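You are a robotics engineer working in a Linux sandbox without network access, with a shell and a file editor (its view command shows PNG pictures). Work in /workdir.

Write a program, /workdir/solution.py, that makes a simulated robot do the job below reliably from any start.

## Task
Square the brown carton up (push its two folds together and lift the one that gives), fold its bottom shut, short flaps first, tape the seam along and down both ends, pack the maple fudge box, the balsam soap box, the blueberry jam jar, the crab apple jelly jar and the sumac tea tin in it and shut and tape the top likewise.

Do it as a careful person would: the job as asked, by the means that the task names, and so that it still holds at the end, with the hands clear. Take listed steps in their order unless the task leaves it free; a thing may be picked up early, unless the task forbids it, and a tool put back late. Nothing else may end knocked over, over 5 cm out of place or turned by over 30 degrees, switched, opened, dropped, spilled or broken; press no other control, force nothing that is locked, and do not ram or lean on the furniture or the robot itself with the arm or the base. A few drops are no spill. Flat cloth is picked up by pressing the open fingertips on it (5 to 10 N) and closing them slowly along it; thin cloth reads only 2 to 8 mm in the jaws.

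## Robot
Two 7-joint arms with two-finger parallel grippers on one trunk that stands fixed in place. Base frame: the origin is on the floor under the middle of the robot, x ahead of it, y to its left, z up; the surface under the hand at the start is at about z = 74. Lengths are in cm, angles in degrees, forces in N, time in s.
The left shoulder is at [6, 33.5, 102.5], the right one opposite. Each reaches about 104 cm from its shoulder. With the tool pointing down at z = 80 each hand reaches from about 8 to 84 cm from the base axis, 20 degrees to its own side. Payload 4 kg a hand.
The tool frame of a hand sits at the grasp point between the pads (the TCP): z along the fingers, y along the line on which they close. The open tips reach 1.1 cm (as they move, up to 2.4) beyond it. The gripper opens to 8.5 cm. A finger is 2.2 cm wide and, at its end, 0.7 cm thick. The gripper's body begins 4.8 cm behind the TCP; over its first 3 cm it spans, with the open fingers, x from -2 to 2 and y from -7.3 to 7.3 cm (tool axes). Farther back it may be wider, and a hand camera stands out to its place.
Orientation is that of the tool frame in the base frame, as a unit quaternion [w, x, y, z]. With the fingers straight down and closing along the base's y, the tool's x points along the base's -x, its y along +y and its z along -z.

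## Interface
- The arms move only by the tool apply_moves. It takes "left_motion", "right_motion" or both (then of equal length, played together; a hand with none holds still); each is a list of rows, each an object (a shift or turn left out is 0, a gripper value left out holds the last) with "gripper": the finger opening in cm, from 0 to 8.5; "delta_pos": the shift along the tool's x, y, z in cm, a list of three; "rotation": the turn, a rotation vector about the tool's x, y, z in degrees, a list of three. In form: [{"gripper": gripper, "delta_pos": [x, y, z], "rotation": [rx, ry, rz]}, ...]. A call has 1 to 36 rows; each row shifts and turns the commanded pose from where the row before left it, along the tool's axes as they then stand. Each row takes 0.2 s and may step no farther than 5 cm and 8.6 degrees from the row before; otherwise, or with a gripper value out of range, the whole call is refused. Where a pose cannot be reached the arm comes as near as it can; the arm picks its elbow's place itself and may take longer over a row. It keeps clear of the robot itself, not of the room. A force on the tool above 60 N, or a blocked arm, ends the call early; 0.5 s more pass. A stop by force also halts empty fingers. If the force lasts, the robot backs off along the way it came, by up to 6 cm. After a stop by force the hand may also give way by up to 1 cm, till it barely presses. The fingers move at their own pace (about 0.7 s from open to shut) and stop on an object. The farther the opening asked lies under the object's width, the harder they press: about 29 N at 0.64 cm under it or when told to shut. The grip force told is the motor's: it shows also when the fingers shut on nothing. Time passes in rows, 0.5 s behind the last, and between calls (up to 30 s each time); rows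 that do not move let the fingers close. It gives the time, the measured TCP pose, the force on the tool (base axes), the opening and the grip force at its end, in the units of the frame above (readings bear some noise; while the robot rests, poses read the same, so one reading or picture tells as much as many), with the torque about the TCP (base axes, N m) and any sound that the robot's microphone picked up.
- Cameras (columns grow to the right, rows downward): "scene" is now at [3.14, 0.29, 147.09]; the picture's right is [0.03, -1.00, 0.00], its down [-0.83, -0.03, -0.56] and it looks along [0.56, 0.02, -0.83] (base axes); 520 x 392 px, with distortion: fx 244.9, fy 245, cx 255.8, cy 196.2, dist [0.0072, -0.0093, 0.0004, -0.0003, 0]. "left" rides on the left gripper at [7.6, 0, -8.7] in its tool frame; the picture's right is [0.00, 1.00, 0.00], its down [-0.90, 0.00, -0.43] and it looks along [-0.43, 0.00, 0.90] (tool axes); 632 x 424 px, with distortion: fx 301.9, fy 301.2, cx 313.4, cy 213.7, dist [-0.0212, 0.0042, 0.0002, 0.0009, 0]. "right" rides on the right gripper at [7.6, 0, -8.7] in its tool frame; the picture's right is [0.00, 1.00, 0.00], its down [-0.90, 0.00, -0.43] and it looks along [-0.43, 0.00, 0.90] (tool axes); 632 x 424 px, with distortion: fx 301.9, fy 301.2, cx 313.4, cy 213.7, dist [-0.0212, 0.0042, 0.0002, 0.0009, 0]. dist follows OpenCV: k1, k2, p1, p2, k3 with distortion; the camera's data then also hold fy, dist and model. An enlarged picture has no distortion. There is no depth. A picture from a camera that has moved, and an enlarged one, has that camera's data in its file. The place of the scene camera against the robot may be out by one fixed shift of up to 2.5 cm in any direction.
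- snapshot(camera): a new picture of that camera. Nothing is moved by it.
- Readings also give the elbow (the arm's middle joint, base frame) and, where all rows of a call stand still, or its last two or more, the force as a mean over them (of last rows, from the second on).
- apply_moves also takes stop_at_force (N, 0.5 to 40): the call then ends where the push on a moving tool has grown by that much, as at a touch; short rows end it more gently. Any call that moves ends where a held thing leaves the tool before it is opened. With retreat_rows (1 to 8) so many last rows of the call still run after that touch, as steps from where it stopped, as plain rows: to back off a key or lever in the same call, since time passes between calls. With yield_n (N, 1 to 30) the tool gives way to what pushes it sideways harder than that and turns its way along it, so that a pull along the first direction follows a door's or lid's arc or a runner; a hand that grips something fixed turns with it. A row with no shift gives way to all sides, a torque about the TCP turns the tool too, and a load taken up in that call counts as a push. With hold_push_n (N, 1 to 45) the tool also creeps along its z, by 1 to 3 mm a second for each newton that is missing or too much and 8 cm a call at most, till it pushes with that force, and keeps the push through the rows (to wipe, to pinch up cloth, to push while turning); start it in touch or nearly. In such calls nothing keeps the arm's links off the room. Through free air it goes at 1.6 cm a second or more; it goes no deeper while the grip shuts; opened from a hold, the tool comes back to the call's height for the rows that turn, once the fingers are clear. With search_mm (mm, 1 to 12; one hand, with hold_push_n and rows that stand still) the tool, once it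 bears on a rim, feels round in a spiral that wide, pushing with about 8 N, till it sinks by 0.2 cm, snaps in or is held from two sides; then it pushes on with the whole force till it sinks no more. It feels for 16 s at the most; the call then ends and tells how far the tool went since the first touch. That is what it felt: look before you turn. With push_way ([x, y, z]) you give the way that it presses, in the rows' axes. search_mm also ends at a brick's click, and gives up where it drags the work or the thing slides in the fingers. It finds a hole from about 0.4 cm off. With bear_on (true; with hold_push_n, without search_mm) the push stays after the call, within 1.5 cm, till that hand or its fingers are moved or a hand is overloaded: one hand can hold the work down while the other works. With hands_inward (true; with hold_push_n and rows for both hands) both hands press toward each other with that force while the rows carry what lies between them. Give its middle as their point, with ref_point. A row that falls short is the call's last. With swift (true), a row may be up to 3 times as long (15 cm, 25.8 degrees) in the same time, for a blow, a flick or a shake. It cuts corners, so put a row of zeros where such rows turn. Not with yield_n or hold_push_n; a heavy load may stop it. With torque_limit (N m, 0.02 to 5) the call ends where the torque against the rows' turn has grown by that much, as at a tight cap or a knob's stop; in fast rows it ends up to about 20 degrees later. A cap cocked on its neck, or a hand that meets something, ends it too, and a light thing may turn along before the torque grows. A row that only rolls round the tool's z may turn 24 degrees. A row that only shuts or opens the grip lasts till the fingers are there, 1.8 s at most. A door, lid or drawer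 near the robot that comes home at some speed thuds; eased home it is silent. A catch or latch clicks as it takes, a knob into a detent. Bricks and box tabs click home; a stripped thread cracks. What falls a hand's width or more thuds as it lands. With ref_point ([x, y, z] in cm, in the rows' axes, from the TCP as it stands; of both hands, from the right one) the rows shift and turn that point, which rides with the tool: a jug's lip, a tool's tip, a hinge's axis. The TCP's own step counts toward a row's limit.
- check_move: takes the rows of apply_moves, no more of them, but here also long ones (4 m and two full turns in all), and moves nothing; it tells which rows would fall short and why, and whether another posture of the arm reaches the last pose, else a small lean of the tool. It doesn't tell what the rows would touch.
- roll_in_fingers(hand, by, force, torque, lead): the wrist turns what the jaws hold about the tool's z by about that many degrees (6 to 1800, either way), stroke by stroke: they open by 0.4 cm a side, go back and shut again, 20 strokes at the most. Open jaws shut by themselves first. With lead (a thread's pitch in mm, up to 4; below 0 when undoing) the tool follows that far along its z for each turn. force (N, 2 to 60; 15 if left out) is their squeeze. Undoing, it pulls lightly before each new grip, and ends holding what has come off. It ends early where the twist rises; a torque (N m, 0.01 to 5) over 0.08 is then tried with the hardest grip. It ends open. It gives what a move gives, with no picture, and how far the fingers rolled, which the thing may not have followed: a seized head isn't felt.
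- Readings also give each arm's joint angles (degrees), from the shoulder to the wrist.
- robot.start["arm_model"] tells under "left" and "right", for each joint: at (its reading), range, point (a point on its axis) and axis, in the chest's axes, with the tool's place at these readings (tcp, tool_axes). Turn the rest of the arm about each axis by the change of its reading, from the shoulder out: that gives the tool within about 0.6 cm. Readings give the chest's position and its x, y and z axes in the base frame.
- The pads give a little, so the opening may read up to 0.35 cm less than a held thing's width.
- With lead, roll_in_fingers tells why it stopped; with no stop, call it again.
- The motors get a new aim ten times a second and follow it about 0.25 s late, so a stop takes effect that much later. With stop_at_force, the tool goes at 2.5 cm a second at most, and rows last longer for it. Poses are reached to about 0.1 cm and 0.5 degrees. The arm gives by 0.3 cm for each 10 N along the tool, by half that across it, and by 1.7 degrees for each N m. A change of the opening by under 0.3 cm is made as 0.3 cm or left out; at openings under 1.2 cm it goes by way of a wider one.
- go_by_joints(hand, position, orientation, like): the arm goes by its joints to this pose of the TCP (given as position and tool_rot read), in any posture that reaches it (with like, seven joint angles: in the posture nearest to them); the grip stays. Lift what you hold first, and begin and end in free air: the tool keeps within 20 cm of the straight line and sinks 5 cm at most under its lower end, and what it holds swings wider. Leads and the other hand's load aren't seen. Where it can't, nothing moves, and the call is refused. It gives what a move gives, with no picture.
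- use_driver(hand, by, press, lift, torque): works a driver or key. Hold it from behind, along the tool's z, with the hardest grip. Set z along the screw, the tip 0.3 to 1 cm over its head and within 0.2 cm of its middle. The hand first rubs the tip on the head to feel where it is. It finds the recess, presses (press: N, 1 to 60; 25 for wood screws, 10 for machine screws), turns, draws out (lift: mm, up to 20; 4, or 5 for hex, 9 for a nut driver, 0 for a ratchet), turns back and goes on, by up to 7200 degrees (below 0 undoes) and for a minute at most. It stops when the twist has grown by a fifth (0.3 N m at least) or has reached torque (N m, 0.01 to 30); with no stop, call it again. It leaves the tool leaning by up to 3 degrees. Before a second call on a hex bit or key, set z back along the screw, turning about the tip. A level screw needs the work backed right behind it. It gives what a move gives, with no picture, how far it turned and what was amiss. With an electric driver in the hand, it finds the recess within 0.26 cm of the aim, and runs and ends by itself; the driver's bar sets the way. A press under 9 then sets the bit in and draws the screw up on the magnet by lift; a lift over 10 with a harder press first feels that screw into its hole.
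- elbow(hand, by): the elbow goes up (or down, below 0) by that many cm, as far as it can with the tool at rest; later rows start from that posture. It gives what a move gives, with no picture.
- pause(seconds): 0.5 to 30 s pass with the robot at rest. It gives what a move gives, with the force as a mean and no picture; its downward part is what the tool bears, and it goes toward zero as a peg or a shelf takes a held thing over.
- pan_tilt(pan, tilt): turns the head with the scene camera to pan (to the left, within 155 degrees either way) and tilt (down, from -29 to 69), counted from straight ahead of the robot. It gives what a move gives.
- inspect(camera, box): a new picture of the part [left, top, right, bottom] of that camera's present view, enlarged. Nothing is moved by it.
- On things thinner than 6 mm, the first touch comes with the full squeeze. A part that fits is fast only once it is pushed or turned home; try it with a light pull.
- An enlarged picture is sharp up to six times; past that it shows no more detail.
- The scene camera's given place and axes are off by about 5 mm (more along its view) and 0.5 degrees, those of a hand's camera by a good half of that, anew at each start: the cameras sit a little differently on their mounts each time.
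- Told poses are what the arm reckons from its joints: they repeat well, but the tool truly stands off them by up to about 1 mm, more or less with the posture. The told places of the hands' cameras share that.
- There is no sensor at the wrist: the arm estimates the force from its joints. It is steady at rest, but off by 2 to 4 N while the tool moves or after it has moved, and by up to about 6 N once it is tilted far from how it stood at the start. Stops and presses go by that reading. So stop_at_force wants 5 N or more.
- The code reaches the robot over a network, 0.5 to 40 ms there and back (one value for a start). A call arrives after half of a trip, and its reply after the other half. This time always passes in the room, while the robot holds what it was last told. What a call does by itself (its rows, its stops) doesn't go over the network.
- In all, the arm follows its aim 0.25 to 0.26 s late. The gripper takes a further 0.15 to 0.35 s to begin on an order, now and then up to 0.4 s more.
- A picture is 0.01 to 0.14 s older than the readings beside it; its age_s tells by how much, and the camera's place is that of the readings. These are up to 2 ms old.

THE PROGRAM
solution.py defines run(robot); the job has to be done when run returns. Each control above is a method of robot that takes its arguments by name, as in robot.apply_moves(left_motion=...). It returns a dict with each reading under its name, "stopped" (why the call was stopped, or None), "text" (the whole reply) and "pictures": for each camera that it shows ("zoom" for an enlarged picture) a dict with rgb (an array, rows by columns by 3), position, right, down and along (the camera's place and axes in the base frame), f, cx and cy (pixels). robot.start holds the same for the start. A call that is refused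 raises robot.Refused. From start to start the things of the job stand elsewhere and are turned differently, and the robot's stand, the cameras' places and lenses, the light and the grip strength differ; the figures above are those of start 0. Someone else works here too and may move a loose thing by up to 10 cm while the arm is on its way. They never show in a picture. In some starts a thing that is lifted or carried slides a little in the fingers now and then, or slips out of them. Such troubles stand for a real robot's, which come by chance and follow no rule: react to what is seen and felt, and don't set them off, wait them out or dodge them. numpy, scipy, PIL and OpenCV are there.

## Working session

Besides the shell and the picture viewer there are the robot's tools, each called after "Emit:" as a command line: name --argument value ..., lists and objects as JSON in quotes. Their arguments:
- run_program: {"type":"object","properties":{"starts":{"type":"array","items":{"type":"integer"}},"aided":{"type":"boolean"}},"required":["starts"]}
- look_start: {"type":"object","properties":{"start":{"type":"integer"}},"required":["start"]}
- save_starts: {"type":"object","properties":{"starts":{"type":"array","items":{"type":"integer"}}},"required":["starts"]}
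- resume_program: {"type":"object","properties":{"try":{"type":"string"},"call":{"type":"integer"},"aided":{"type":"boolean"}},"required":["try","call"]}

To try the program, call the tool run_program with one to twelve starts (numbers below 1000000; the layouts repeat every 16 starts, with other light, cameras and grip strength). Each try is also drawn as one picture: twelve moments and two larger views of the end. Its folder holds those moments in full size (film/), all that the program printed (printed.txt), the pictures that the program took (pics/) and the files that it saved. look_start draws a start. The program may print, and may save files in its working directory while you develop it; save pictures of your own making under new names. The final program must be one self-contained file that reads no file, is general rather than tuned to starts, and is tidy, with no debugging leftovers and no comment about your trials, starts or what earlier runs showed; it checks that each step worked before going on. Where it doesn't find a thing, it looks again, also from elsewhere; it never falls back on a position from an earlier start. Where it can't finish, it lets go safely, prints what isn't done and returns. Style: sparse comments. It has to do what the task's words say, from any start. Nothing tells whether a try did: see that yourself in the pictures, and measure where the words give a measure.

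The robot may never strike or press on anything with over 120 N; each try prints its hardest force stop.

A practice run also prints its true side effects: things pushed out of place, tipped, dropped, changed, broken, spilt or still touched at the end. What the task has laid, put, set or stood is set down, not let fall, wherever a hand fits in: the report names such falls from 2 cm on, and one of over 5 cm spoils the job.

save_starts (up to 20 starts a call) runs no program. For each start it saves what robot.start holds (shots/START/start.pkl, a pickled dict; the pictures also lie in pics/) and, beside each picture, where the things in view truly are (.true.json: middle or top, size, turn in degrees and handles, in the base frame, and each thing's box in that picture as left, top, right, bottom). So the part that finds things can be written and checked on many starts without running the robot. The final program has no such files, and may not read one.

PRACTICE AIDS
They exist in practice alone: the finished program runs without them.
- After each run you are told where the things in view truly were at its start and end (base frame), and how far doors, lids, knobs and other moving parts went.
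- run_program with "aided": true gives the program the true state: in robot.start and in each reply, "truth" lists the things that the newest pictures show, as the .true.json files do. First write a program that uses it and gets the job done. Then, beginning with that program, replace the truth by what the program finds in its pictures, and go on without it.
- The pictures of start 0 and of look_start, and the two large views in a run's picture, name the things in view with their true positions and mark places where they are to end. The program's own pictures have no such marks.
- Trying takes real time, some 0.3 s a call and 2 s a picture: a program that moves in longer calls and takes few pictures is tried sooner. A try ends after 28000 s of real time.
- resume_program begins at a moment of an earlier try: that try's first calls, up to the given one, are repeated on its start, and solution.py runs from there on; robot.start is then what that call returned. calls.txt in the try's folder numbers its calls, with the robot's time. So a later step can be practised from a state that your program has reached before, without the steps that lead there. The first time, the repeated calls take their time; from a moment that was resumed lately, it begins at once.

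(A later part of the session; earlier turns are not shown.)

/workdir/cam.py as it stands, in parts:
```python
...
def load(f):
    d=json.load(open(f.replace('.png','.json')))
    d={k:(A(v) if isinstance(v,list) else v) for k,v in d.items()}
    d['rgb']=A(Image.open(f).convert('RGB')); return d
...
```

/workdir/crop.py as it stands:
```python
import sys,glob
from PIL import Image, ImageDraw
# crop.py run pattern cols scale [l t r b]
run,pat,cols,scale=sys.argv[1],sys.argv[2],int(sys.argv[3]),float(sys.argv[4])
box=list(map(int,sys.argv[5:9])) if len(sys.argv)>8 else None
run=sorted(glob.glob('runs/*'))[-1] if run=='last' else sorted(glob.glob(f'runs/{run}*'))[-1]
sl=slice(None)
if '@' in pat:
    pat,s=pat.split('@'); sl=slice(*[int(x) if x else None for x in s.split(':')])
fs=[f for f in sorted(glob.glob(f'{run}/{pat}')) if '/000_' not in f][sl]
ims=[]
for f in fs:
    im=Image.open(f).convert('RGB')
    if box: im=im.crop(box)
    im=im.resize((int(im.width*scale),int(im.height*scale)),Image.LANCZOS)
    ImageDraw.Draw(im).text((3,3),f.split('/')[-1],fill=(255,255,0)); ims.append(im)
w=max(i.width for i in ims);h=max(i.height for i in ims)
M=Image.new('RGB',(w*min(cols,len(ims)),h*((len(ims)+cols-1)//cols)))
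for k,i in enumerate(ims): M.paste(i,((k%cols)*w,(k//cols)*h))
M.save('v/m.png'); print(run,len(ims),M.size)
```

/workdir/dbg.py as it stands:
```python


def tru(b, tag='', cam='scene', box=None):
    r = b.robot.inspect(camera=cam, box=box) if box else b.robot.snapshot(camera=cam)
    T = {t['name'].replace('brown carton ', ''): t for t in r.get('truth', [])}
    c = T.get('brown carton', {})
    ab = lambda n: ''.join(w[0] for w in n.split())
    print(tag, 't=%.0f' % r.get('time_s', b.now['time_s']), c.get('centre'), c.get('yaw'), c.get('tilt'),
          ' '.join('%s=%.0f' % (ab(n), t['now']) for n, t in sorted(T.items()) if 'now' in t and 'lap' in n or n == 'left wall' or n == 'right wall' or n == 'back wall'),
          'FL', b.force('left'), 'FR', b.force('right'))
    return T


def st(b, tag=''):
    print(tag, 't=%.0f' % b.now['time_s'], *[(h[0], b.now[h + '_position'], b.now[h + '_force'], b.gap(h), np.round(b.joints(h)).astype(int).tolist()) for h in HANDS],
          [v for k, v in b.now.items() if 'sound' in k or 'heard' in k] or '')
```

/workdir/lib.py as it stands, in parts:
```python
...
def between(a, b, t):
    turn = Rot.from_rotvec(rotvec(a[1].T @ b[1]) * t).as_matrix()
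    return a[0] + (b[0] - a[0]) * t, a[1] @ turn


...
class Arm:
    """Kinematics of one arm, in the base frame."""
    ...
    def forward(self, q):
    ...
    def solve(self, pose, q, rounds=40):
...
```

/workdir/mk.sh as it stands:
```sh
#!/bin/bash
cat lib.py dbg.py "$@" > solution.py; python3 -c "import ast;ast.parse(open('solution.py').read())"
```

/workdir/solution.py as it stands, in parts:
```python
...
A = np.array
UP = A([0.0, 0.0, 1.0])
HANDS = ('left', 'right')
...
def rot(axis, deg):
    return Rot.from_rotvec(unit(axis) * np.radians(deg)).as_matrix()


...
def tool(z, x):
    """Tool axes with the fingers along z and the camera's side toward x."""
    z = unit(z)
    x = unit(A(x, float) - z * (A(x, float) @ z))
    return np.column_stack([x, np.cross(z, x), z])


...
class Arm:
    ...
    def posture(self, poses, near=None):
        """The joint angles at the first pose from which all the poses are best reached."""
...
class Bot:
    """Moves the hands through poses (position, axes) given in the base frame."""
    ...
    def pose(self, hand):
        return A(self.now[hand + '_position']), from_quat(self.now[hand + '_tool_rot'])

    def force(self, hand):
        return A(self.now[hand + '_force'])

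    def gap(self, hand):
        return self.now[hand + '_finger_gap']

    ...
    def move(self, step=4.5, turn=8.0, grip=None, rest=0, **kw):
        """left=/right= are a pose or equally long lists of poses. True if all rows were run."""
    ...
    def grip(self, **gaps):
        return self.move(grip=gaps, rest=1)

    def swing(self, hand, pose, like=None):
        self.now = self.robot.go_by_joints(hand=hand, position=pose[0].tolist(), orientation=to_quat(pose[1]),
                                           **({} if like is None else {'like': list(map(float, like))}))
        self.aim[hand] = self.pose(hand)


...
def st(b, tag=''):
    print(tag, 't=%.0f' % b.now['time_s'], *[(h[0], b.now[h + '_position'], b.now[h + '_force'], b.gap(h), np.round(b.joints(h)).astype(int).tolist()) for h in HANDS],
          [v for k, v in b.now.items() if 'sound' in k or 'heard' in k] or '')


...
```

Emit:
run_program --starts '[7]' --aided true

```text
start 7: the program ran to its end; ended at 26 s after 16 calls; force stops 0; side effects: gift carton left is still touched; gift tape gun is still touched; picture: runs/012_start7/film.png
truly, at the start (base frame, cm): brown carton middle [42.0, -9.5, 74.2], turned -90.0 degrees; maple fudge box middle [49.1, 7.8, 75.7], turned -24.0 degrees; brown carton inside top [37.5, -9.5, 82.8], turned -90.0 degrees; balsam soap box middle [48.7, 28.8, 75.4], turned -76.0 degrees; blueberry jam jar middle [61.5, 16.0, 77.0], turned -51.0 degrees; crab apple jelly jar middle [28.8, 28.1, 77.0], turned 13.0 degrees; sumac tea tin middle [28.4, 7.9, 77.1], turned -94.0 degrees; brown carton back top flap middle [51.4, -26.5, 75.2], turned to 0.0 degrees (shut 90.0, open 0.0); brown carton front top flap middle [51.4, -9.5, 74.2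], turned to 0.0 degrees (shut 90.0, open 0.0); brown carton left top flap middle [51.0, -6.0, 74.9], turned to 0.0 degrees (shut 90.0, open 0.0); brown carton back wall middle [42.0, -26.5, 75.2], turned to 178.0 degrees (shut 90.0, open 0.0); brown carton left wall middle [42.0, -6.0, 74.9], turned to 2.0 degrees (shut 90.0, open 0.0); brown carton back bottom flap middle [32.6, -26.5, 75.2], turned to 0.0 degrees (shut 90.0, open 0.0); brown carton front bottom flap middle [32.6, -9.5, 74.2], turned to 0.0 degrees (shut 90.0, open 0.0); brown carton left bottom flap middle [33.0, -6.0, 74.9], turned to 0.0 degrees (shut 90.0, open 0.0); carton leaflet middle [82.9, -18.0, 87.3], turned -90.0 degrees
truly, at the end (base frame, cm): brown carton middle [42.0, -9.6, 74.2], turned -90.0 degrees; maple fudge box middle [49.1, 7.8, 75.7], turned -24.0 degrees; brown carton inside top [37.6, -9.5, 82.8], turned -90.0 degrees; balsam soap box middle [48.7, 28.8, 75.4], turned -76.0 degrees; blueberry jam jar middle [61.5, 16.0, 77.0], turned -51.0 degrees; crab apple jelly jar middle [28.8, 28.1, 77.0], turned 13.0 degrees; sumac tea tin middle [28.4, 7.9, 77.1], turned -94.0 degrees; brown carton left wall middle [42.0, -6.0, 74.9], turned to 2.0 degrees (shut 90.0, open 0.0); red tape gun middle [48.9, -55.4, 86.5], turned 14.0 degrees; brown carton left top flap middle [51.0, -6.1, 74.9], turned to 0.0 degrees (shut 90.0, open 0.0); brown carton left bottom flap middle [33.0, -6.0, 74.9], turned to 0.0 degrees (shut 90.0, open 0.0); brown carton front top flap middle [51.4, -9.6, 74.2], turned to 0.0 degrees (shut 90.0, open 0.0); brown carton front bottom flap middle [32.6, -9.5, 74.2], turned to 0.0 degrees (shut 90.0, open 0.0); brown carton back wall middle [42.0,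 -26.5, 75.2], turned to 178.0 degrees (shut 90.0, open 0.0); brown carton back top flap middle [51.4, -26.6, 75.2], turned to 0.0 degrees (shut 90.0, open 0.0); brown carton back bottom flap middle [32.6, -26.5, 75.2], turned to 0.0 degrees (shut 90.0, open 0.0)
truly, parts that move: brown carton back top flap turns from 90 (shut) to 0 (open) degrees: 0 at the start, 0 to 0 on the way, 0 at the end; brown carton front top flap turns from 90 (shut) to 0 (open) degrees: 0 at the start, 0 to 0 on the way, 0 at the end; brown carton left top flap turns from 90 (shut) to 0 (open) degrees: 0 at the start, 0 to 0 on the way, 0 at the end; brown carton back wall turns from 90 (shut) to 0 (open) degrees: 178 at the start, 178 to 178 on the way, 178 at the end; brown carton left wall turns from 90 (shut) to 0 (open) degrees: 2 at the start, 2 to 2 on the way, 2 at the end; brown carton back bottom flap turns from 90 (shut) to 0 (open) degrees: 0 at the start, 0 to 0 on the way, 0 at the end; brown carton front bottom flap turns from 90 (shut) to 0 (open) degrees: 0 at the start, 0 to 0 on the way, 0 at the end; brown carton left bottom flap turns from 90 (shut) to 0 (open) degrees: 0 at the start, 0 to 0 on the way, 0 at the end
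1, 41, 32, 116, -38, 34, 74]) 
23.1
 t=18 [42.0, -9.5, 74.2] -90.0 0 bbf=0 btf=0 bw=178 fbf=0 ftf=0 lbf=0 ltf=0 lw=2 FL [-0.2  3.1  9.3] FR [ 2.3 -1.1  1.4]
{'name': 'red tape gun', 'centre': [43.8, -52.7, 76.9], 'size': [30.7, 12.5, 5.8], 'yaw': 5.0, 'tilt': 0, 'foot_top_z': [74.0, 79.8], 'handles': [[34.7, -55.2, 76.9]]}
!! None [('right hand out of reach, approached as far as the arm can', 'row 10 (row 10: joint 6 at its end (1 is at the shoulder); short by 1.1 cm and 4.0 degrees)')]
stood t=20 ('l', [42.11, -2.99, 77.28], [-0.3, 3.2, 9.5], 0.0, [30, 49, -24, 92, 26, 44, 114]) ('r', [44.28, -59.58, 86.67], [2.1, -0.5, -3.2], 2.2, [-33, 68, 18, 42, -18, 118, 51]) 
[0.07, 0.23, 0.01]
 t=20 [42.0, -9.5, 74.2] -90.0 0 bbf=0 btf=0 bw=178 fbf=0 ftf=0 lbf=0 ltf=0 lw=2 FL [-0.3  3.2  9.5] FR [ 2.1 -0.5 -3.2]
{'name': 'red tape gun', 'centre': [48.2, -57.1, 85.7], 'size': [30.7, 12.5, 5.8], 'yaw': 16.0, 'tilt': 46, 'foot_top_z': [73.0, 98.4], 'handles': [[40.1, -60.8, 89.1]]}
!! None [('right hand out of reach, approached as far as the arm can', 'row 1 (row 1: joint 6 at its end (1 is at the shoulder); short by 2.3 cm and 7.0 degrees)')]
turned t=22 ('l', [42.11, -3.0, 77.28], [-0.5, 3.4, 9.6], 0.0, [30, 49, -24, 92, 26, 44, 114]) ('r', [44.37, -59.63, 86.79], [3.2, 0.7, -4.6], 2.2, [-38, 68, 3, 40, -8, 118, 44]) 
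[-0.07, 0.41, 0.14]
 t=22 [42.0, -9.5, 74.2] -90.0 0 bbf=0 btf=0 bw=178 fbf=0 ftf=0 lbf=0 ltf=0 lw=2 FL [-0.5  3.4  9.6] FR [ 3.2  0.7 -4.6]
{'name': 'red tape gun', 'centre': [48.2, -57.1, 85.8], 'size': [30.7, 12.5, 5.8], 'yaw': 16.0, 'tilt': 47, 'foot_top_z': [73.0, 98.6], 'handles': [[40.2, -60.8, 89.3]]}
!! None [('right hand out of reach, approached as far as the arm can', 'row 1 (row 1: joint 6 at its end (1 is at the shoulder); short by 2.4 cm and 5.0 degrees)')]
!! None [('right hand out of reach, approached as far as the arm can', 'row 5 (row 5: joint 6 at its end (1 is at the shoulder); short by 0.5 cm and 1.0 degrees)')]
touch t=26 ('l', [42.11, -3.0, 77.28], [0.8, 2.9, 9.4], 0.0, [30, 49, -24, 92, 26, 44, 114]) ('r', [44.93, -57.76, 87.65], [4.1, -0.2, -4.5], 2.2, [-45, 69, -21, 41, 4, 118, 29]) 
[-0.06, 0.45, 0.03] [ -3.97351163 -30.76        -7.28999075]
 t=26 [42.0, -9.6, 74.2] -90.0 0 bbf=0 btf=0 bw=178 fbf=0 ftf=0 lbf=0 ltf=0 lw=2 FL [0.8 2.9 9.4] FR [ 4.1 -0.2 -4.5]
{'name': 'red tape gun', 'centre': [48.9, -55.4, 86.5], 'size': [30.7, 12.5, 5.8], 'yaw': 14.0, 'tilt': 51, 'foot_top_z': [73.1, 99.8], 'handles': [[40.9, -58.8, 90.3]]}
```

```bash
cd /workdir; head -c 600 runs/012_start7/printed.txt; cat > t1.py <<'EOF'
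from lib import *
import pickle
s=pickle.load(open('shots/7/start.pkl','rb'))
a=Arm(s,'right')
def follow(q0,q1,a=a):
    q=np.radians(q0); P0=a.forward(q)[:2]; P1=a.forward(np.radians(q1))[:2]
    for t in np.linspace(0,1,30): 
        q=a.solve(between(P0,P1,t),q)
    print('sim ',q1,a.forward(np.radians(q1))[2][3].round(0)); print('mine',np.degrees(q).round(0).astype(int).tolist(),a.forward(q)[2][3].round(0))
follow([-63,26,-42,105,21,56,18],[-53,41,-28,115,34,32,6])
follow([-63,26,-40,105,20,56,19],[-56,57,-39,99,-46,84,-23])
follow([-18,18,-7,112,3,50,-81],[-15,37,-4,121,6,22,-84])
follow([-5.2, 31.6, -42.0, 78.7, 21.1, 77.5, 143.1],[-15.7, 52.6, -34.3, 84.4, 33.4, 53.5, 151.9])
follow([115.2, -28.7, 152.7, 84.9, 13.8, 70.0, -144.2],[125.8, -40.8, 154.4, 74.7, 17.5, 68.2, -152.1])
follow([113.1, -30.4, 153.5, 94.1, 15.2, 59.1, -144.7],[127.4, -5.3, 139.3, 96.2, 3.5, 79.9, -168.7])
follow([9.8, 34.3, 49.8, 77.8, -25.9, 79.5, -140.4],[41.4, -4.6, 43.0, 144.8, -0.5, -20.4, -176.1])
EOF
python3 t1.py
```

```text
inf None
gripped t=18 ('l', [42.1, -2.99, 77.28], [-0.2, 3.1, 9.3], 0.0, [30, 49, -24, 92, 26, 44, 114]) ('r', [39.7, -54.89, 76.83], [2.3, -1.1, 1.4], 2.2, [-11, 41, 32, 116, -38, 34, 74]) 
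23.1
 t=18 [42.0, -9.5, 74.2] -90.0 0 bbf=0 btf=0 bw=178 fbf=0 ftf=0 lbf=0 ltf=0 lw=2 FL [-0.2  3.1  9.3] FR [ 2.3 -1.1  1.4]
{'name': 'red tape gun', 'centre': [43.8, -52.7, 76.9], 'size': [30.7, 12.5, 5.8], 'yaw': 5.0, 'tilt': 0, 'foot_top_z': [74.0, 79.8], 'handles': [[34.7, -55.2, 76.9]]}
!! None [('right hand out of reach, approached as far as the arm can', 'row 10 (row 10: joint 6 at its end (1 is atsim  [-53, 41, -28, 115, 34, 32, 6] [ 22. -55. 134.]
mine [-54, 41, -29, 115, 35, 32, 5] [ 22. -55. 134.]
sim  [-56, 57, -39, 99, -46, 84, -23] [ 25. -62. 126.]
mine [-56, 57, -39, 99, -46, 84, -23] [ 25. -62. 126.]
sim  [-15, 37, -4, 121, 6, 22, -84] [ 30. -40. 136.]
mine [-15, 37, -4, 121, 6, 22, -84] [ 30. -40. 136.]
sim  [-15.7, 52.6, -34.3, 84.4, 33.4, 53.5, 151.9] [ 38. -43. 128.]
mine [-15, 52, -34, 84, 33, 53, 152] [ 38. -42. 128.]
sim  [125.8, -40.8, 154.4, 74.7, 17.5, 68.2, -152.1] [ 23. -54. 135.]
mine [126, -41, 154, 75, 17, 68, -152] [ 23. -54. 135.]
sim  [127.4, -5.3, 139.3, 96.2, 3.5, 79.9, -168.7] [  9. -35. 144.]
mine [130, -5, 142, 96, 3, 80, -168] [  9. -35. 144.]
sim  [41.4, -4.6, 43.0, 144.8, -0.5, -20.4, -176.1] [  4. -35. 144.]AttributeError: 'NoneType' object has no attribute 'degrees'

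The above exception was the direct cause of the following exception:

Traceback (most recent call last):
  File "/workdir/t1.py", line 16, in <module>
    follow([9.8, 34.3, 49.8, 77.8, -25.9, 79.5, -140.4],[41.4, -4.6, 43.0, 144.8, -0.5, -20.4, -176.1])
    ~~~~~~^^^^^^^^^^^^^^^^^^^^^^^^^^^^^^^^^^^^^^^^^^^^^^^^^^^^^^^^^^^^^^^^^^^^^^^^^^^^^^^^^^^^^^^^^^^^^
  File "/workdir/t1.py", line 9, in follow
    print('sim ',q1,a.forward(np.radians(q1))[2][3].round(0)); print('mine',np.degrees(q).round(0).astype(int).tolist(),a.forward(q)[2][3].round(0))
                                                                            ~~~~~~~~~~^^^
TypeError: loop of ufunc does not support argument 0 of type NoneType which has no callable degrees method
```

```bash
cd /workdir
cat > gun.py <<'EOF'
Y = A([0, 1., 0]); X = A([1., 0, 0])
GRASP = A([4.6, 0, 0.0]); ROLLER = A([22.94, -3.38, 0])
Rg = tool(-UP, X)   # tool axes in the gun frame
HULL = A([ROLLER + [1.2 * np.cos(a), 1.2 * np.sin(a), -2.5] for a in np.linspace(0, 6.28, 24)] + [[12.29 + 5.35 * np.cos(a), 2.62 + 5.35 * np.sin(a), -2.5] for a in np.linspace(0, 6.28, 24)] + [[5, -2.4, -2.8], [5, 3.2, -2.8], [21.5, -3.6, -2.8], [22.5, -2, -2.8]])
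def hand(g, G): return g + G @ GRASP, G @ Rg
def at(p, n, way, phi):
    G = np.column_stack([-n, -way, np.cross(n, way)]) @ rot(UP, -phi)
    return hand(p + n * 1.2 - G @ ROLLER, G)
def stand_up(g0, G0, yaw, slide, tilt=62):
    out = []
    for t in np.linspace(0, 1, 9)[1:]:
        G = rot(UP, yaw * t) @ G0 @ rot([1, 0.5, 0], tilt * t)
        g = g0 + G0 @ ROLLER + slide * t - G @ ROLLER
        g[2] = 74 - (HULL @ G.T)[:, 2].min()
        out.append(hand(g, G))
    return out
EOF
cat > e.py <<'EOF'


def run(robot):
    b = Bot(robot)
    arms = {h: Arm(robot.start, h) for h in HANDS}
    G0 = rot(UP, 5); g0 = A([43.8 - 8.7, -52.8 - 2.43, 76.8])
    p, R = hand(g0, G0)
    P = A([52, -27, 75.35])
    path = [(p + UP * 15, R), (p, R)] + stand_up(g0, G0, -45, A([-8, -6, 0]))
    path.append((path[-1][0] + UP * 8, path[-1][1]))
    path += [between(path[-1], at(P + UP * 8, UP, -X, -20), t) for t in (.25, .5, .75, 1)] + [at(P, UP, -X, -20), at(P - X * 12, UP, -X, -20), at(P - X * 12, UP, -X, 30)]
    cost, q = arms['right'].posture(path)
    print(cost, q)
    b.move(left=(A([42, -3, 85.]), b.aim['left'][1]), right=(A([45, -40, 104.]), b.aim['right'][1]), grip={'left': 0, 'right': 4.0})
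    b.move(left=(A([42, -3, 77.6]), b.aim['left'][1]), step=2)
    b.move(left=b.aim['left'], rest=8, hold_push_n=10, bear_on=True)
    b.swing('right', path[0], q)
    b.move(right=path[1], step=3, rest=2)
    b.grip(right=0)
    def gun(tag):
        T = {t['name']: t for t in robot.snapshot(camera='right')['truth']}
        g = T.get('red tape gun'); p, R = b.pose('right')
        print(tag, b.force('right'), b.now['right_torque'], b.gap('right'), g and [(R.T @ (A(v) - p)).round(1) for v in (g['centre'], g['handles'][0])])
    gun('gripped')
    b.move(right=path[2:10], step=2, rest=3)
    gun('stood')
    b.move(right=path[10:15], rest=3)
    gun('turned')
    robot.pan_tilt(pan=-25, tilt=55)
    b.move(right=at(P + UP * 1.5, UP, -X, -20))
    b.move(right=at(P - UP * 2, UP, -X, -20), step=0.3, stop_at_force=5)
    st(b, 'touch'); print(b.pose('right')[0] - at(P, UP, -X, -20)[0])
    gun('touch')
    robot.inspect(camera='scene', box=[180, 110, 340, 230])
EOF
./mk.sh gun.py e.py; cat > t1.py <<'EOF'
exec(open('solution.py').read())
import pickle
s=pickle.load(open('shots/7/start.pkl','rb'))
a=Arm(s,'right')
G0 = rot(UP, 5); g0 = A([43.8 - 8.7, -52.8 - 2.43, 76.8])
p, R = hand(g0, G0)
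P = A([52, -27, 75.35])
for yaw,sl in ((-45,[-8,-6,0]),(-60,[-8,-12,0]),(-30,[-10,0,0]),(0,[-10,0,0])):
    path = [(p + UP * 15, R), (p, R)] + stand_up(g0, G0, yaw, A(sl))
    path.append((path[-1][0] + UP * 8, path[-1][1]))
    print(yaw,a.posture(path), path[-2][0])
    path += [between(path[-1], at(P + UP * 8, UP, -X, -20), t) for t in (.25, .5, .75, 1)] + [at(P, UP, -X, -20), at(P - X * 12, UP, -X, -20), at(P - X * 12, UP, -X, 30)]
    print(yaw,a.posture(path))
EOF
python3 t1.py
```

```text
-45 (np.float64(0.056004711087114356), array([-57.35417537,  24.98089287, -33.4323428 , 105.27084155,
        16.57404114,  54.63854915,  21.70189641])) [ 36.98701805 -54.01207618  86.14428319]
-45 (np.float64(0.11509918413893257), array([-57.35417537,  24.98089287, -33.4323428 , 105.27084155,
        16.57404114,  54.63854915,  21.70189641]))
-60 (np.float64(0.04852942133248063), array([-42.83379866,  21.85771767, -13.04264478, 105.80055915,
         6.03673821,  53.00794314,  32.0718702 ])) [ 39.660996   -56.87261548  86.14428319]
-60 (np.float64(0.11335872429476171), array([-52.25299406,  23.54468234, -26.04639806, 105.45269682,
        12.5470755 ,  53.82707832,  25.65445285]))
-30 (np.float64(0.31754173627665866), array([-62.66383463,  27.04482628, -41.55475418, 105.08939483,
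        21.35261845,  55.91778299,  17.0342725 ])) [ 33.21670591 -51.73663877  86.14428319]
-30 (np.float64(0.31754173627665866), array([-62.66383463,  27.04482628, -41.55475418, 105.08939483,
        21.35261845,  55.91778299,  17.0342725 ]))
0 (inf, None) [ 32.79984943 -59.90320236  86.14428319]
0 (inf, None)
```

Emit:
run_program --starts '[7]' --aided true

```text
start 7: the program ran to its end; ended at 31 s after 16 calls; force stops 0; side effects: gift carton left is still touched; gift tape gun is still touched; picture: runs/013_start7/film.png
truly, at the start (base frame, cm): brown carton middle [42.0, -9.5, 74.2], turned -90.0 degrees; maple fudge box middle [49.1, 7.8, 75.7], turned -24.0 degrees; brown carton inside top [37.5, -9.5, 82.8], turned -90.0 degrees; balsam soap box middle [48.7, 28.8, 75.4], turned -76.0 degrees; blueberry jam jar middle [61.5, 16.0, 77.0], turned -51.0 degrees; crab apple jelly jar middle [28.8, 28.1, 77.0], turned 13.0 degrees; sumac tea tin middle [28.4, 7.9, 77.1], turned -94.0 degrees; brown carton back top flap middle [51.4, -26.5, 75.2], turned to 0.0 degrees (shut 90.0, open 0.0); brown carton front top flap middle [51.4, -9.5, 74.2], turned to 0.0 degrees (shut 90.0, open 0.0); brown carton left top flap middle [51.0, -6.0, 74.9], turned to 0.0 degrees (shut 90.0, open 0.0); brown carton back wall middle [42.0, -26.5, 75.2], turned to 178.0 degrees (shut 90.0, open 0.0); brown carton left wall middle [42.0, -6.0, 74.9], turned to 2.0 degrees (shut 90.0, open 0.0); brown carton back bottom flap middle [32.6, -26.5, 75.2], turned to 0.0 degrees (shut 90.0, open 0.0); brown carton front bottom flap middle [32.6, -9.5, 74.2], turned to 0.0 degrees (shut 90.0, open 0.0); brown carton left bottom flap middle [33.0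, -6.0, 74.9], turned to 0.0 degrees (shut 90.0, open 0.0); carton leaflet middle [82.9, -18.0, 87.3], turned -90.0 degrees
truly, at the end (base frame, cm): brown carton middle [42.0, -9.6, 74.2], turned -90.0 degrees; maple fudge box middle [49.1, 7.8, 75.7], turned -24.0 degrees; brown carton inside top [37.6, -9.6, 82.8], turned -90.0 degrees; balsam soap box middle [48.7, 28.8, 75.4], turned -76.0 degrees; blueberry jam jar middle [61.5, 16.0, 77.0], turned -51.0 degrees; crab apple jelly jar middle [28.8, 28.1, 77.0], turned 13.0 degrees; sumac tea tin middle [28.4, 7.9, 77.1], turned -94.0 degrees; brown carton left wall middle [42.0, -6.0, 74.9], turned to 2.0 degrees (shut 90.0, open 0.0); red tape gun middle [52.0, -27.0, 91.5], turned 5.0 degrees; brown carton left top flap middle [51.0, -6.1, 74.9], turned to 0.0 degrees (shut 90.0, open 0.0); brown carton left bottom flap middle [33.0, -6.0, 74.9], turned to 0.0 degrees (shut 90.0, open 0.0); brown carton front top flap middle [51.4, -9.6, 74.2], turned to 0.0 degrees (shut 90.0, open 0.0); brown carton front bottom flap middle [32.7, -9.5, 74.2], turned to 0.0 degrees (shut 90.0, open 0.0); brown carton back top flap middle [51.4, -26.6, 75.1], turned to 0.4 degrees (shut 90.0, open 0.0); brown carton back wall middle [42.0, -26.5, 75.2], turned to 178.0 degrees (shut 90.0, open 0.0); brown carton back bottom flap middle [32.6, -26.5, 75.2], turned to 0.0 degrees (shut 90.0, open 0.0)
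truly, parts that move: brown carton back top flap turns from 90 (shut) to 0 (open) degrees: 0 at the start, 0 to 0.4 on the way, 0.4 at the end; brown carton front top flap turns from 90 (shut) to 0 (open) degrees: 0 at the start, 0 to 0 on the way, 0 at the end; brown carton left top flap turns from 90 (shut) to 0 (open) degrees: 0 at the start, 0 to 0 on the way, 0 at the end; brown carton back wall turns from 90 (shut) to 0 (open) degrees: 178 at the start, 178 to 178 on the way, 178 at the end; brown carton left wall turns from 90 (shut) to 0 (open) degrees: 2 at the start, 2 to 2 on the way, 2 at the end; brown carton back bottom flap turns from 90 (shut) to 0 (open) degrees: 0 at the start, 0 to 0 on the way, 0 at the end; brown carton front bottom flap turns from 90 (shut) to 0 (open) degrees: 0 at the start, 0 to 0 on the way, 0 at the end; brown carton left bottom flap turns from 90 (shut) to 0 (open) degrees: 0 at the start, 0 to 0 on the way, 0 at the end
0.11509918413893257 [-57.35417537  24.98089287 -33.4323428  105.27084155  16.57404114
  54.63854915  21.70189641]
gripped [-0.6 -0.1  1.6] [-0.05, 0.0, 0.1] 2.2 [array([ 4.4, -1.8, -0.1]), array([-4.9, -0.1, -0.1])]
stood [ 3.4  2.2 -2.8] [-0.01, 0.59, 0.44] 2.2 [array([ 4.5, -1.8,  0.1]), array([-5. , -0.1, -0.3])]
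turned [ 3.   2.3 -6.6] [0.48, 0.03, 0.46] 2.2 [array([ 4.4, -1.7,  0.1]), array([-4.9, -0. , -0.2])]
!! stopped in row 7 (right hand): the force on the tool changed by as much as was asked; the commanded pose now lies on the row's line, as far along as the tool got []
touch t=31 ('l', [42.05, -3.02, 77.29], [-0.9, 2.5, 9.7], 0.0, [30, 49, -24, 92, 26, 44, 114]) ('r', [48.93, -27.03, 95.11], [3.2, 0.4, -3.1], 2.2, [-52, 67, -36, 94, -44, 80, -18]) 
[ 0.02648837 -0.03        0.17000925]
touch [ 3.2  0.4 -3.1] [0.07, -0.12, 0.59] 2.2 [array([ 4.4, -1.7,  0. ]), array([-5. , -0. , -0.2])]
```

```bash
cd /workdir; python3 crop.py last 'pics/*.png@-3:' 3 0.85; tail -3 $(ls -d runs/* | tail -1)/calls.txt
```

```text
runs/013_start7 3 (1611, 360)
14 31.3 s apply_moves
15 31.4 s snapshot
16 31.4 s inspect
```

View /workdir/v/m.png

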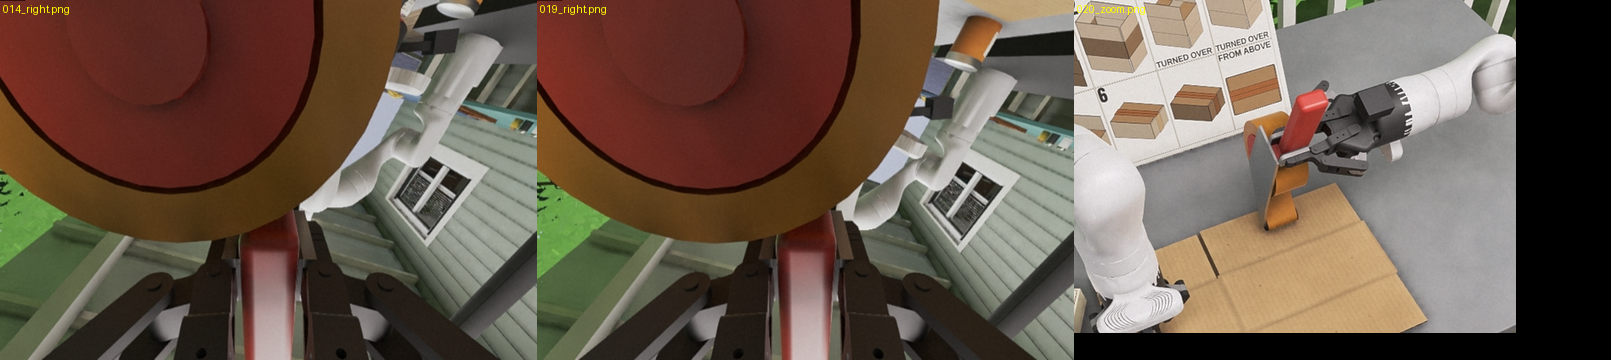

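```bash
cd /workdir
cat > e.py <<'EOF'


def run(robot):
    b = Bot(robot)
    P = A([52, -27, 75.35])
    def gun(tag, pic=True):
        g = None
        if pic:
            T = {t['name']: t for t in robot.inspect(camera='scene', box=[170, 140, 290, 230])['truth']}
            g = T.get('red tape gun'); p, R = b.pose('right')
        print(tag, b.force('right'), b.now['right_torque'], b.gap('right'), (b.pose('right')[0] - b.aim['right'][0]).round(2), g and [(R.T @ (A(v) - p)).round(1) for v in (g['centre'], g['handles'][0])], [(k, v) for k, v in b.now.items() if k not in robot.start and 'allow' not in k and 'mean' not in k])
    b.move(right=at(P - UP * 0.2, UP, -X, -20), rest=2)
    gun('press', False)
    for d in (1, 2, 4, 8, 12):
        b.move(right=at(P - UP * 0.2 - X * d, UP, -X, -20), step=0.7)
        gun(d, d in (4, 12))
    for phi in (0, 20, 35):
        b.move(right=at(P - UP * 0.2 - X * 12, UP, -X, phi), turn=4)
        gun(('phi', phi), phi == 35)
    for h in (1, 2, 3):
        b.move(right=at(P + UP * h - X * 12, UP, -X, 35), step=0.5)
        gun(('h', h), h == 3)
EOF
./mk.sh gun.py e.py
```

```text
(no output)
```

Emit:
resume_program --try "runs/013_start7" --call 16 --aided true

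```text
start 7: the program ran to its end; ended at 46 s after 16 calls; force stops 0; side effects: gift carton left is still touched; gift tape gun is still touched; picture: runs/014_start7/film.png
truly, at the start (base frame, cm): brown carton middle [42.0, -9.5, 74.2], turned -90.0 degrees; maple fudge box middle [49.1, 7.8, 75.7], turned -24.0 degrees; brown carton inside top [37.5, -9.5, 82.8], turned -90.0 degrees; balsam soap box middle [48.7, 28.8, 75.4], turned -76.0 degrees; blueberry jam jar middle [61.5, 16.0, 77.0], turned -51.0 degrees; crab apple jelly jar middle [28.8, 28.1, 77.0], turned 13.0 degrees; sumac tea tin middle [28.4, 7.9, 77.1], turned -94.0 degrees; brown carton back top flap middle [51.4, -26.5, 75.2], turned to 0.0 degrees (shut 90.0, open 0.0); brown carton front top flap middle [51.4, -9.5, 74.2], turned to 0.0 degrees (shut 90.0, open 0.0); brown carton left top flap middle [51.0, -6.0, 74.9], turned to 0.0 degrees (shut 90.0, open 0.0); brown carton back wall middle [42.0, -26.5, 75.2], turned to 178.0 degrees (shut 90.0, open 0.0); brown carton left wall middle [42.0, -6.0, 74.9], turned to 2.0 degrees (shut 90.0, open 0.0); brown carton back bottom flap middle [32.6, -26.5, 75.2], turned to 0.0 degrees (shut 90.0, open 0.0); brown carton front bottom flap middle [32.6, -9.5, 74.2], turned to 0.0 degrees (shut 90.0, open 0.0); brown carton left bottom flap middle [33.0, -6.0, 74.9], turned to 0.0 degrees (shut 90.0, open 0.0); carton leaflet middle [82.9, -18.0, 87.3], turned -90.0 degrees
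truly, at the end (base frame, cm): brown carton middle [42.0, -9.6, 74.2], turned -90.0 degrees; maple fudge box middle [49.1, 7.8, 75.7], turned -24.0 degrees; brown carton inside top [37.6, -9.6, 82.8], turned -90.0 degrees; balsam soap box middle [48.7, 28.8, 75.4], turned -76.0 degrees; blueberry jam jar middle [61.5, 16.0, 77.0], turned -51.0 degrees; crab apple jelly jar middle [28.8, 28.1, 77.0], turned 13.0 degrees; sumac tea tin middle [28.4, 7.9, 77.1], turned -94.0 degrees; brown carton left wall middle [42.1, -6.0, 74.9], turned to 2.0 degrees (shut 90.0, open 0.0); red tape gun middle [52.1, -27.0, 88.1], turned -179.0 degrees; brown carton left top flap middle [51.0, -6.1, 74.9], turned to 0.0 degrees (shut 90.0, open 0.0); brown carton left bottom flap middle [33.1, -6.0, 74.9], turned to 0.0 degrees (shut 90.0, open 0.0); brown carton front top flap middle [51.4, -9.6, 74.2], turned to 0.0 degrees (shut 90.0, open 0.0); brown carton front bottom flap middle [32.7, -9.5, 74.2], turned to 0.0 degrees (shut 90.0, open 0.0); brown carton back top flap middle [51.4, -26.6, 75.1], turned to 0.4 degrees (shut 90.0, open 0.0); brown carton back wall middle [42.0, -26.6, 75.2], turned to 178.0 degrees (shut 90.0, open 0.0); brown carton back bottom flap middle [32.6, -26.5, 75.2], turned to 0.0 degrees (shut 90.0, open 0.0)
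truly, parts that move: brown carton back top flap turns from 90 (shut) to 0 (open) degrees: 0 at the start, 0 to 0.5 on the way, 0.4 at the end; brown carton front top flap turns from 90 (shut) to 0 (open) degrees: 0 at the start, 0 to 0 on the way, 0 at the end; brown carton left top flap turns from 90 (shut) to 0 (open) degrees: 0 at the start, 0 to 0 on the way, 0 at the end; brown carton back wall turns from 90 (shut) to 0 (open) degrees: 178 at the start, 178 to 178 on the way, 178 at the end; brown carton left wall turns from 90 (shut) to 0 (open) degrees: 2 at the start, 2 to 2 on the way, 2 at the end; brown carton back bottom flap turns from 90 (shut) to 0 (open) degrees: 0 at the start, 0 to 0 on the way, 0 at the end; brown carton front bottom flap turns from 90 (shut) to 0 (open) degrees: 0 at the start, 0 to 0 on the way, 0 at the end; brown carton left bottom flap turns from 90 (shut) to 0 (open) degrees: 0 at the start, 0 to 0 on the way, 0 at the end
press [2.  0.  5.2] [-0.09, -0.29, 0.42] 2.2 [0.03 0.02 0.32] None []
1 [5.9 0.8 5.3] [-0.2, -0.56, 0.71] 2.2 [0.1  0.02 0.28] None []
2 [6.  0.1 5.9] [-0.2, -0.57, 0.69] 2.2 [0.14 0.05 0.26] None []
4 [5.3 1.5 4.9] [-0.03, -0.31, 0.7] 2.2 [0.04 0.02 0.27] [array([ 4.3, -1.7, -0. ]), array([-5. , -0.1, -0.1])] []
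8 [5.9 1.7 5.3] [-0.1, -0.58, 0.75] 2.2 [0.09 0.01 0.22] None []
12 [5.8 2.6 4.6] [0.38, -0.47, 0.58] 2.2 [0.02 0.11 0.23] [array([ 4.4, -1.7, -0. ]), array([-5. ,  0. , -0.1])] []
('phi', 0) [3.8 1.  5.4] [0.4, 0.23, 0.18] 2.2 [-0.01  0.05  0.27] None []
('phi', 20) [1.4 1.7 1.2] [-0.08, 0.47, 0.22] 2.23 [-0.11  0.06  0.06] None []
('phi', 35) [ 3.2 -0.1  0.7] [-0.07, 0.37, 0.45] 2.23 [-0.07  0.08  0.02] [array([ 4.3, -1.6, -0.1]), array([-5.1, -0. ,  0. ])] []
('h', 1) [ 5.3  1.8 -4.4] [0.24, -0.19, 0.62] 2.2 [ 0.02 -0.04 -0.  ] None []
('h', 2) [ 4.5  0.9 -4.4] [0.2, -0.18, 0.38] 2.2 [-0.07 -0.02  0.04] None []
('h', 3) [ 4.2  2.  -4.8] [0.27, -0.18, 0.42] 2.2 [-0.07  0.02  0.02] [array([ 4.4, -1.7, -0.1]), array([-5.1, -0. ,  0. ])] []
```

```bash
cd /workdir; python3 crop.py last 'pics/*zoom.png@-4:' 4 0.75; tail -3 $(ls -d runs/* | tail -1)/calls.txt
```

```text
runs/014_start7 4 (1560, 294)
30 45.4 s apply_moves
31 46.3 s apply_moves
32 46.4 s inspect
```

View /workdir/v/m.png

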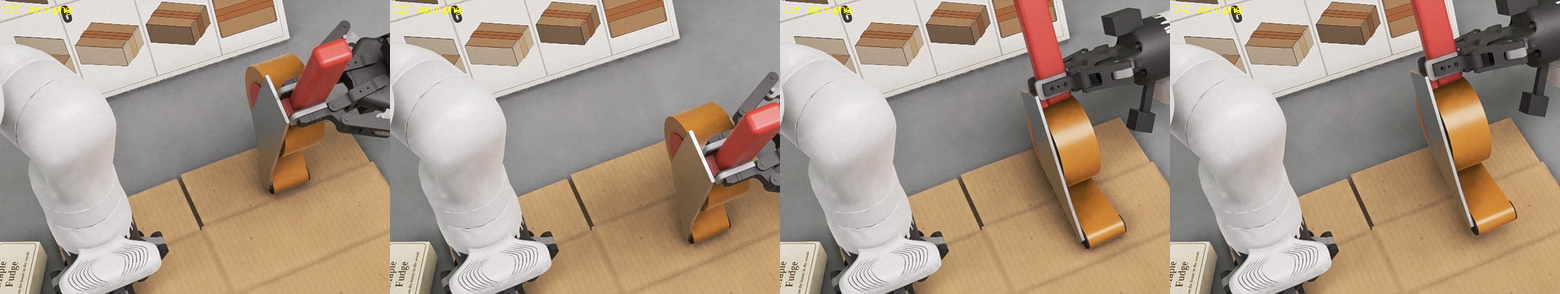

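```bash
cd /workdir
cat > e.py <<'EOF'


def run(robot):
    b = Bot(robot)
    def gun(tag, pic=True):
        g = None
        if pic:
            T = {t['name']: t for t in robot.inspect(camera='scene', box=[190, 130, 350, 250])['truth']}
            g = T.get('red tape gun'); p, R = b.pose('right')
        print(tag, b.force('right'), b.now['right_torque'], b.gap('right'), (b.pose('right')[0] - b.aim['right'][0]).round(2), g and [(R.T @ (A(v) - p)).round(1) for v in (g['centre'], g['handles'][0])], [(k, v) for k, v in b.now.items() if k not in robot.start and 'allow' not in k and 'mean' not in k])
    p, R = b.aim['left']
    b.move(left=[(p + UP * 15, R), (A([45, 35, 100.]), R)])
    robot.pan_tilt(pan=-15, tilt=58)
    P = A([52, -27, 75.35])
    b.move(right=at(P - UP * 0.8, UP, -X, -5), rest=2)
    gun('press', False)
    b.move(right=at(P - UP * 0.8 - X * 6, UP, -X, -5), step=0.7)
    gun('hard')
    b.move(right=at(P + UP * 3 - X * 6, UP, -X, -5))
    P = A([44, -6, 75.1])
    b.move(right=at(P + UP * 3, UP, -X, -10))
    b.move(right=at(P - UP * 0.3, UP, -X, -10), step=1, rest=2)
    gun('press', False)
    for d in (3, 6, 9):
        b.move(right=at(P - UP * 0.3 - X * d, UP, -X, -10), step=0.7)
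        gun(d, d != 6)
    b.move(right=at(P + UP * 3 - X * 9, UP, -X, -10), step=0.7)
    gun('up')
EOF
./mk.sh gun.py e.py
```

```text
(no output)
```

Emit:
resume_program --try "runs/013_start7" --call 16

```text
start 7: the program crashed; ended at 39 s after 5 calls; force stops 0; side effects: gift tape gun is still touched; picture: runs/015_start7/film.png
truly, at the start (base frame, cm): brown carton middle [42.0, -9.5, 74.2], turned -90.0 degrees; maple fudge box middle [49.1, 7.8, 75.7], turned -24.0 degrees; brown carton inside top [37.5, -9.5, 82.8], turned -90.0 degrees; balsam soap box middle [48.7, 28.8, 75.4], turned -76.0 degrees; blueberry jam jar middle [61.5, 16.0, 77.0], turned -51.0 degrees; crab apple jelly jar middle [28.8, 28.1, 77.0], turned 13.0 degrees; sumac tea tin middle [28.4, 7.9, 77.1], turned -94.0 degrees; brown carton back top flap middle [51.4, -26.5, 75.2], turned to 0.0 degrees (shut 90.0, open 0.0); brown carton front top flap middle [51.4, -9.5, 74.2], turned to 0.0 degrees (shut 90.0, open 0.0); brown carton left top flap middle [51.0, -6.0, 74.9], turned to 0.0 degrees (shut 90.0, open 0.0); brown carton back wall middle [42.0, -26.5, 75.2], turned to 178.0 degrees (shut 90.0, open 0.0); brown carton left wall middle [42.0, -6.0, 74.9], turned to 2.0 degrees (shut 90.0, open 0.0); brown carton back bottom flap middle [32.6, -26.5, 75.2], turned to 0.0 degrees (shut 90.0, open 0.0); brown carton front bottom flap middle [32.6, -9.5, 74.2], turned to 0.0 degrees (shut 90.0, open 0.0); brown carton left bottom flap middle [33.0, -6.0, 74.9], turned to 0.0 degrees (shut 90.0, open 0.0); carton leaflet middle [82.9, -18.0, 87.3], turned -90.0 degrees
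truly, at the end (base frame, cm): brown carton middle [42.0, -9.6, 74.6], turned -90.0 degrees; maple fudge box middle [49.1, 7.8, 75.7], turned -24.0 degrees; brown carton inside top [37.6, -9.9, 83.3], turned -90.0 degrees; balsam soap box middle [48.7, 28.8, 75.4], turned -76.0 degrees; blueberry jam jar middle [61.5, 16.0, 77.0], turned -51.0 degrees; crab apple jelly jar middle [28.8, 28.1, 77.0], turned 13.0 degrees; sumac tea tin middle [28.4, 7.9, 77.1], turned -94.0 degrees; red tape gun middle [50.1, -26.8, 90.9], turned 20.0 degrees; brown carton back top flap middle [51.4, -26.6, 75.0], turned to 0.4 degrees (shut 90.0, open 0.0); brown carton back wall middle [42.0, -26.6, 75.0], turned to 178.0 degrees (shut 90.0, open 0.0); brown carton back bottom flap middle [32.6, -26.6, 75.0], turned to 0.0 degrees (shut 90.0, open 0.0); brown carton front top flap middle [51.4, -9.6, 74.6], turned to 0.0 degrees (shut 90.0, open 0.0); brown carton left top flap middle [51.0, -6.1, 75.4], turned to -0.0 degrees (shut 90.0, open 0.0); brown carton left wall middle [42.0, -6.1, 75.4], turned to 2.0 degrees (shut 90.0, open 0.0); brown carton front bottom flap middle [32.7, -9.6, 74.6], turned to 0.0 degrees (shut 90.0, open 0.0); brown carton left bottom flap middle [33.0, -6.1, 75.4], turned to -0.0 degrees (shut 90.0, open 0.0)
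truly, parts that move: brown carton back top flap turns from 90 (shut) to 0 (open) degrees: 0 at the start, 0 to 0.4 on the way, 0.4 at the end; brown carton front top flap turns from 90 (shut) to 0 (open) degrees: 0 at the start, 0 to 0 on the way, 0 at the end; brown carton left top flap turns from 90 (shut) to 0 (open) degrees: 0 at the start, 0 to 0 on the way, -0 at the end; brown carton back wall turns from 90 (shut) to 0 (open) degrees: 178 at the start, 178 to 178 on the way, 178 at the end; brown carton left wall turns from 90 (shut) to 0 (open) degrees: 2 at the start, 2 to 2 on the way, 2 at the end; brown carton back bottom flap turns from 90 (shut) to 0 (open) degrees: 0 at the start, 0 to 0 on the way, 0 at the end; brown carton front bottom flap turns from 90 (shut) to 0 (open) degrees: 0 at the start, 0 to 0 on the way, 0 at the end; brown carton left bottom flap turns from 90 (shut) to 0 (open) degrees: 0 at the start, 0 to 0 on the way, -0 at the end
press [ 1.9  1.1 12. ] [-0.06, 0.02, 0.21] 2.2 [0.07 0.08 0.76] None []
Traceback (most recent call last):
  File "solution.py", line 230, in run
    gun('hard')
    ~~~^^^^^^^^
  File "solution.py", line 220, in gun
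    T = {t['name']: t for t in robot.inspect(camera='scene', box=[190, 130, 350, 250])['truth']}
                               ~~~~~~~~~~~~~~~~~~~~~~~~~~~~~~~~~~~~~~~~~~~~~~~~~~~~~~~^^^^^^^^^
KeyError: 'truth'
```

Emit:
resume_program --try "runs/013_start7" --call 16 --aided true

```text
start 7: the program ran to its end; ended at 50 s after 15 calls; force stops 0; side effects: gift tape gun is still touched; picture: runs/016_start7/film.png
truly, at the start (base frame, cm): brown carton middle [42.0, -9.5, 74.2], turned -90.0 degrees; maple fudge box middle [49.1, 7.8, 75.7], turned -24.0 degrees; brown carton inside top [37.5, -9.5, 82.8], turned -90.0 degrees; balsam soap box middle [48.7, 28.8, 75.4], turned -76.0 degrees; blueberry jam jar middle [61.5, 16.0, 77.0], turned -51.0 degrees; crab apple jelly jar middle [28.8, 28.1, 77.0], turned 13.0 degrees; sumac tea tin middle [28.4, 7.9, 77.1], turned -94.0 degrees; brown carton back top flap middle [51.4, -26.5, 75.2], turned to 0.0 degrees (shut 90.0, open 0.0); brown carton front top flap middle [51.4, -9.5, 74.2], turned to 0.0 degrees (shut 90.0, open 0.0); brown carton left top flap middle [51.0, -6.0, 74.9], turned to 0.0 degrees (shut 90.0, open 0.0); brown carton back wall middle [42.0, -26.5, 75.2], turned to 178.0 degrees (shut 90.0, open 0.0); brown carton left wall middle [42.0, -6.0, 74.9], turned to 2.0 degrees (shut 90.0, open 0.0); brown carton back bottom flap middle [32.6, -26.5, 75.2], turned to 0.0 degrees (shut 90.0, open 0.0); brown carton front bottom flap middle [32.6, -9.5, 74.2], turned to 0.0 degrees (shut 90.0, open 0.0); brown carton left bottom flap middle [33.0, -6.0, 74.9], turned to 0.0 degrees (shut 90.0, open 0.0); carton leaflet middle [82.9, -18.0, 87.3], turned -90.0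 degrees
truly, at the end (base frame, cm): brown carton middle [42.0, -9.6, 74.2], turned -90.0 degrees; maple fudge box middle [49.1, 7.8, 75.7], turned -24.0 degrees; brown carton inside top [37.6, -9.6, 82.9], turned -90.0 degrees; balsam soap box middle [48.7, 28.8, 75.4], turned -76.0 degrees; blueberry jam jar middle [61.5, 16.0, 77.0], turned -51.0 degrees; crab apple jelly jar middle [28.8, 28.1, 77.0], turned 13.0 degrees; sumac tea tin middle [28.4, 7.9, 77.1], turned -94.0 degrees; red tape gun middle [37.7, -6.1, 94.0], turned -2.0 degrees; brown carton left bottom flap middle [33.0, -6.0, 74.8], turned to 0.3 degrees (shut 90.0, open 0.0); brown carton left wall middle [42.0, -6.0, 74.9], turned to 2.0 degrees (shut 90.0, open 0.0); brown carton front bottom flap middle [32.6, -9.5, 74.2], turned to -0.0 degrees (shut 90.0, open 0.0); brown carton left top flap middle [51.0, -6.1, 74.9], turned to 0.0 degrees (shut 90.0, open 0.0); brown carton front top flap middle [51.4, -9.6, 74.2], turned to 0.1 degrees (shut 90.0, open 0.0); brown carton back bottom flap middle [32.6, -26.5, 75.2], turned to 0.0 degrees (shut 90.0, open 0.0); brown carton back wall middle [42.0, -26.5, 75.2], turned to 178.0 degrees (shut 90.0, open 0.0); brown carton back top flap middle [51.4, -26.6, 75.1], turned to 0.3 degrees (shut 90.0, open 0.0)
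truly, parts that move: brown carton back top flap turns from 90 (shut) to 0 (open) degrees: 0 at the start, 0 to 0.4 on the way, 0.3 at the end; brown carton front top flap turns from 90 (shut) to 0 (open) degrees: 0 at the start, 0 to 0.1 on the way, 0.1 at the end; brown carton left top flap turns from 90 (shut) to 0 (open) degrees: 0 at the start, 0 to 0 on the way, 0 at the end; brown carton back wall turns from 90 (shut) to 0 (open) degrees: 178 at the start, 178 to 178 on the way, 178 at the end; brown carton left wall turns from 90 (shut) to 0 (open) degrees: 2 at the start, 2 to 2 on the way, 2 at the end; brown carton back bottom flap turns from 90 (shut) to 0 (open) degrees: 0 at the start, 0 to 0 on the way, 0 at the end; brown carton front bottom flap turns from 90 (shut) to 0 (open) degrees: 0 at the start, 0 to 0.1 on the way, -0 at the end; brown carton left bottom flap turns from 90 (shut) to 0 (open) degrees: 0 at the start, 0 to 0.3 on the way, 0.3 at the end
press [ 3.   0.9 10.9] [-0.06, 0.05, 0.4] 2.2 [0.11 0.04 0.75] None []
hard [ 6.8  2.3 12.3] [0.48, 0.08, 0.49] 2.2 [0.21 0.12 0.79] [array([ 4.4, -1.7,  0. ]), array([-5. , -0. , -0.1])] []
press [4.  0.9 6. ] [-0.1, 0.12, 0.58] 2.2 [0.01 0.06 0.43] None []
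3 [ 6.3 -0.4  5.4] [-0.04, -0.07, 0.72] 2.2 [0.13 0.13 0.42] [array([ 4.3, -1.7, -0. ]), array([-5. , -0. , -0.1])] []
6 [6.5 1.4 4.7] [0.05, -0.12, 0.87] 2.2 [0.17 0.09 0.42] None []
9 [7.3 0.9 5.2] [0.01, -0.38, 1.15] 2.2 [0.14 0.1  0.36] [array([ 4.3, -1.7, -0. ]), array([-5.1, -0. ,  0. ])] []
up [ 3.4  0.8 -5. ] [0.26, 0.04, 0.41] 2.2 [ 0.08  0.   -0.03] [array([ 4.3, -1.8, -0.1]), array([-5.1,  0. , -0. ])] []
```

```bash
cd /workdir; python3 crop.py last 'pics/*zoom.png@-4:' 4 0.75
```

```text
runs/016_start7 4 (1560, 294)
```

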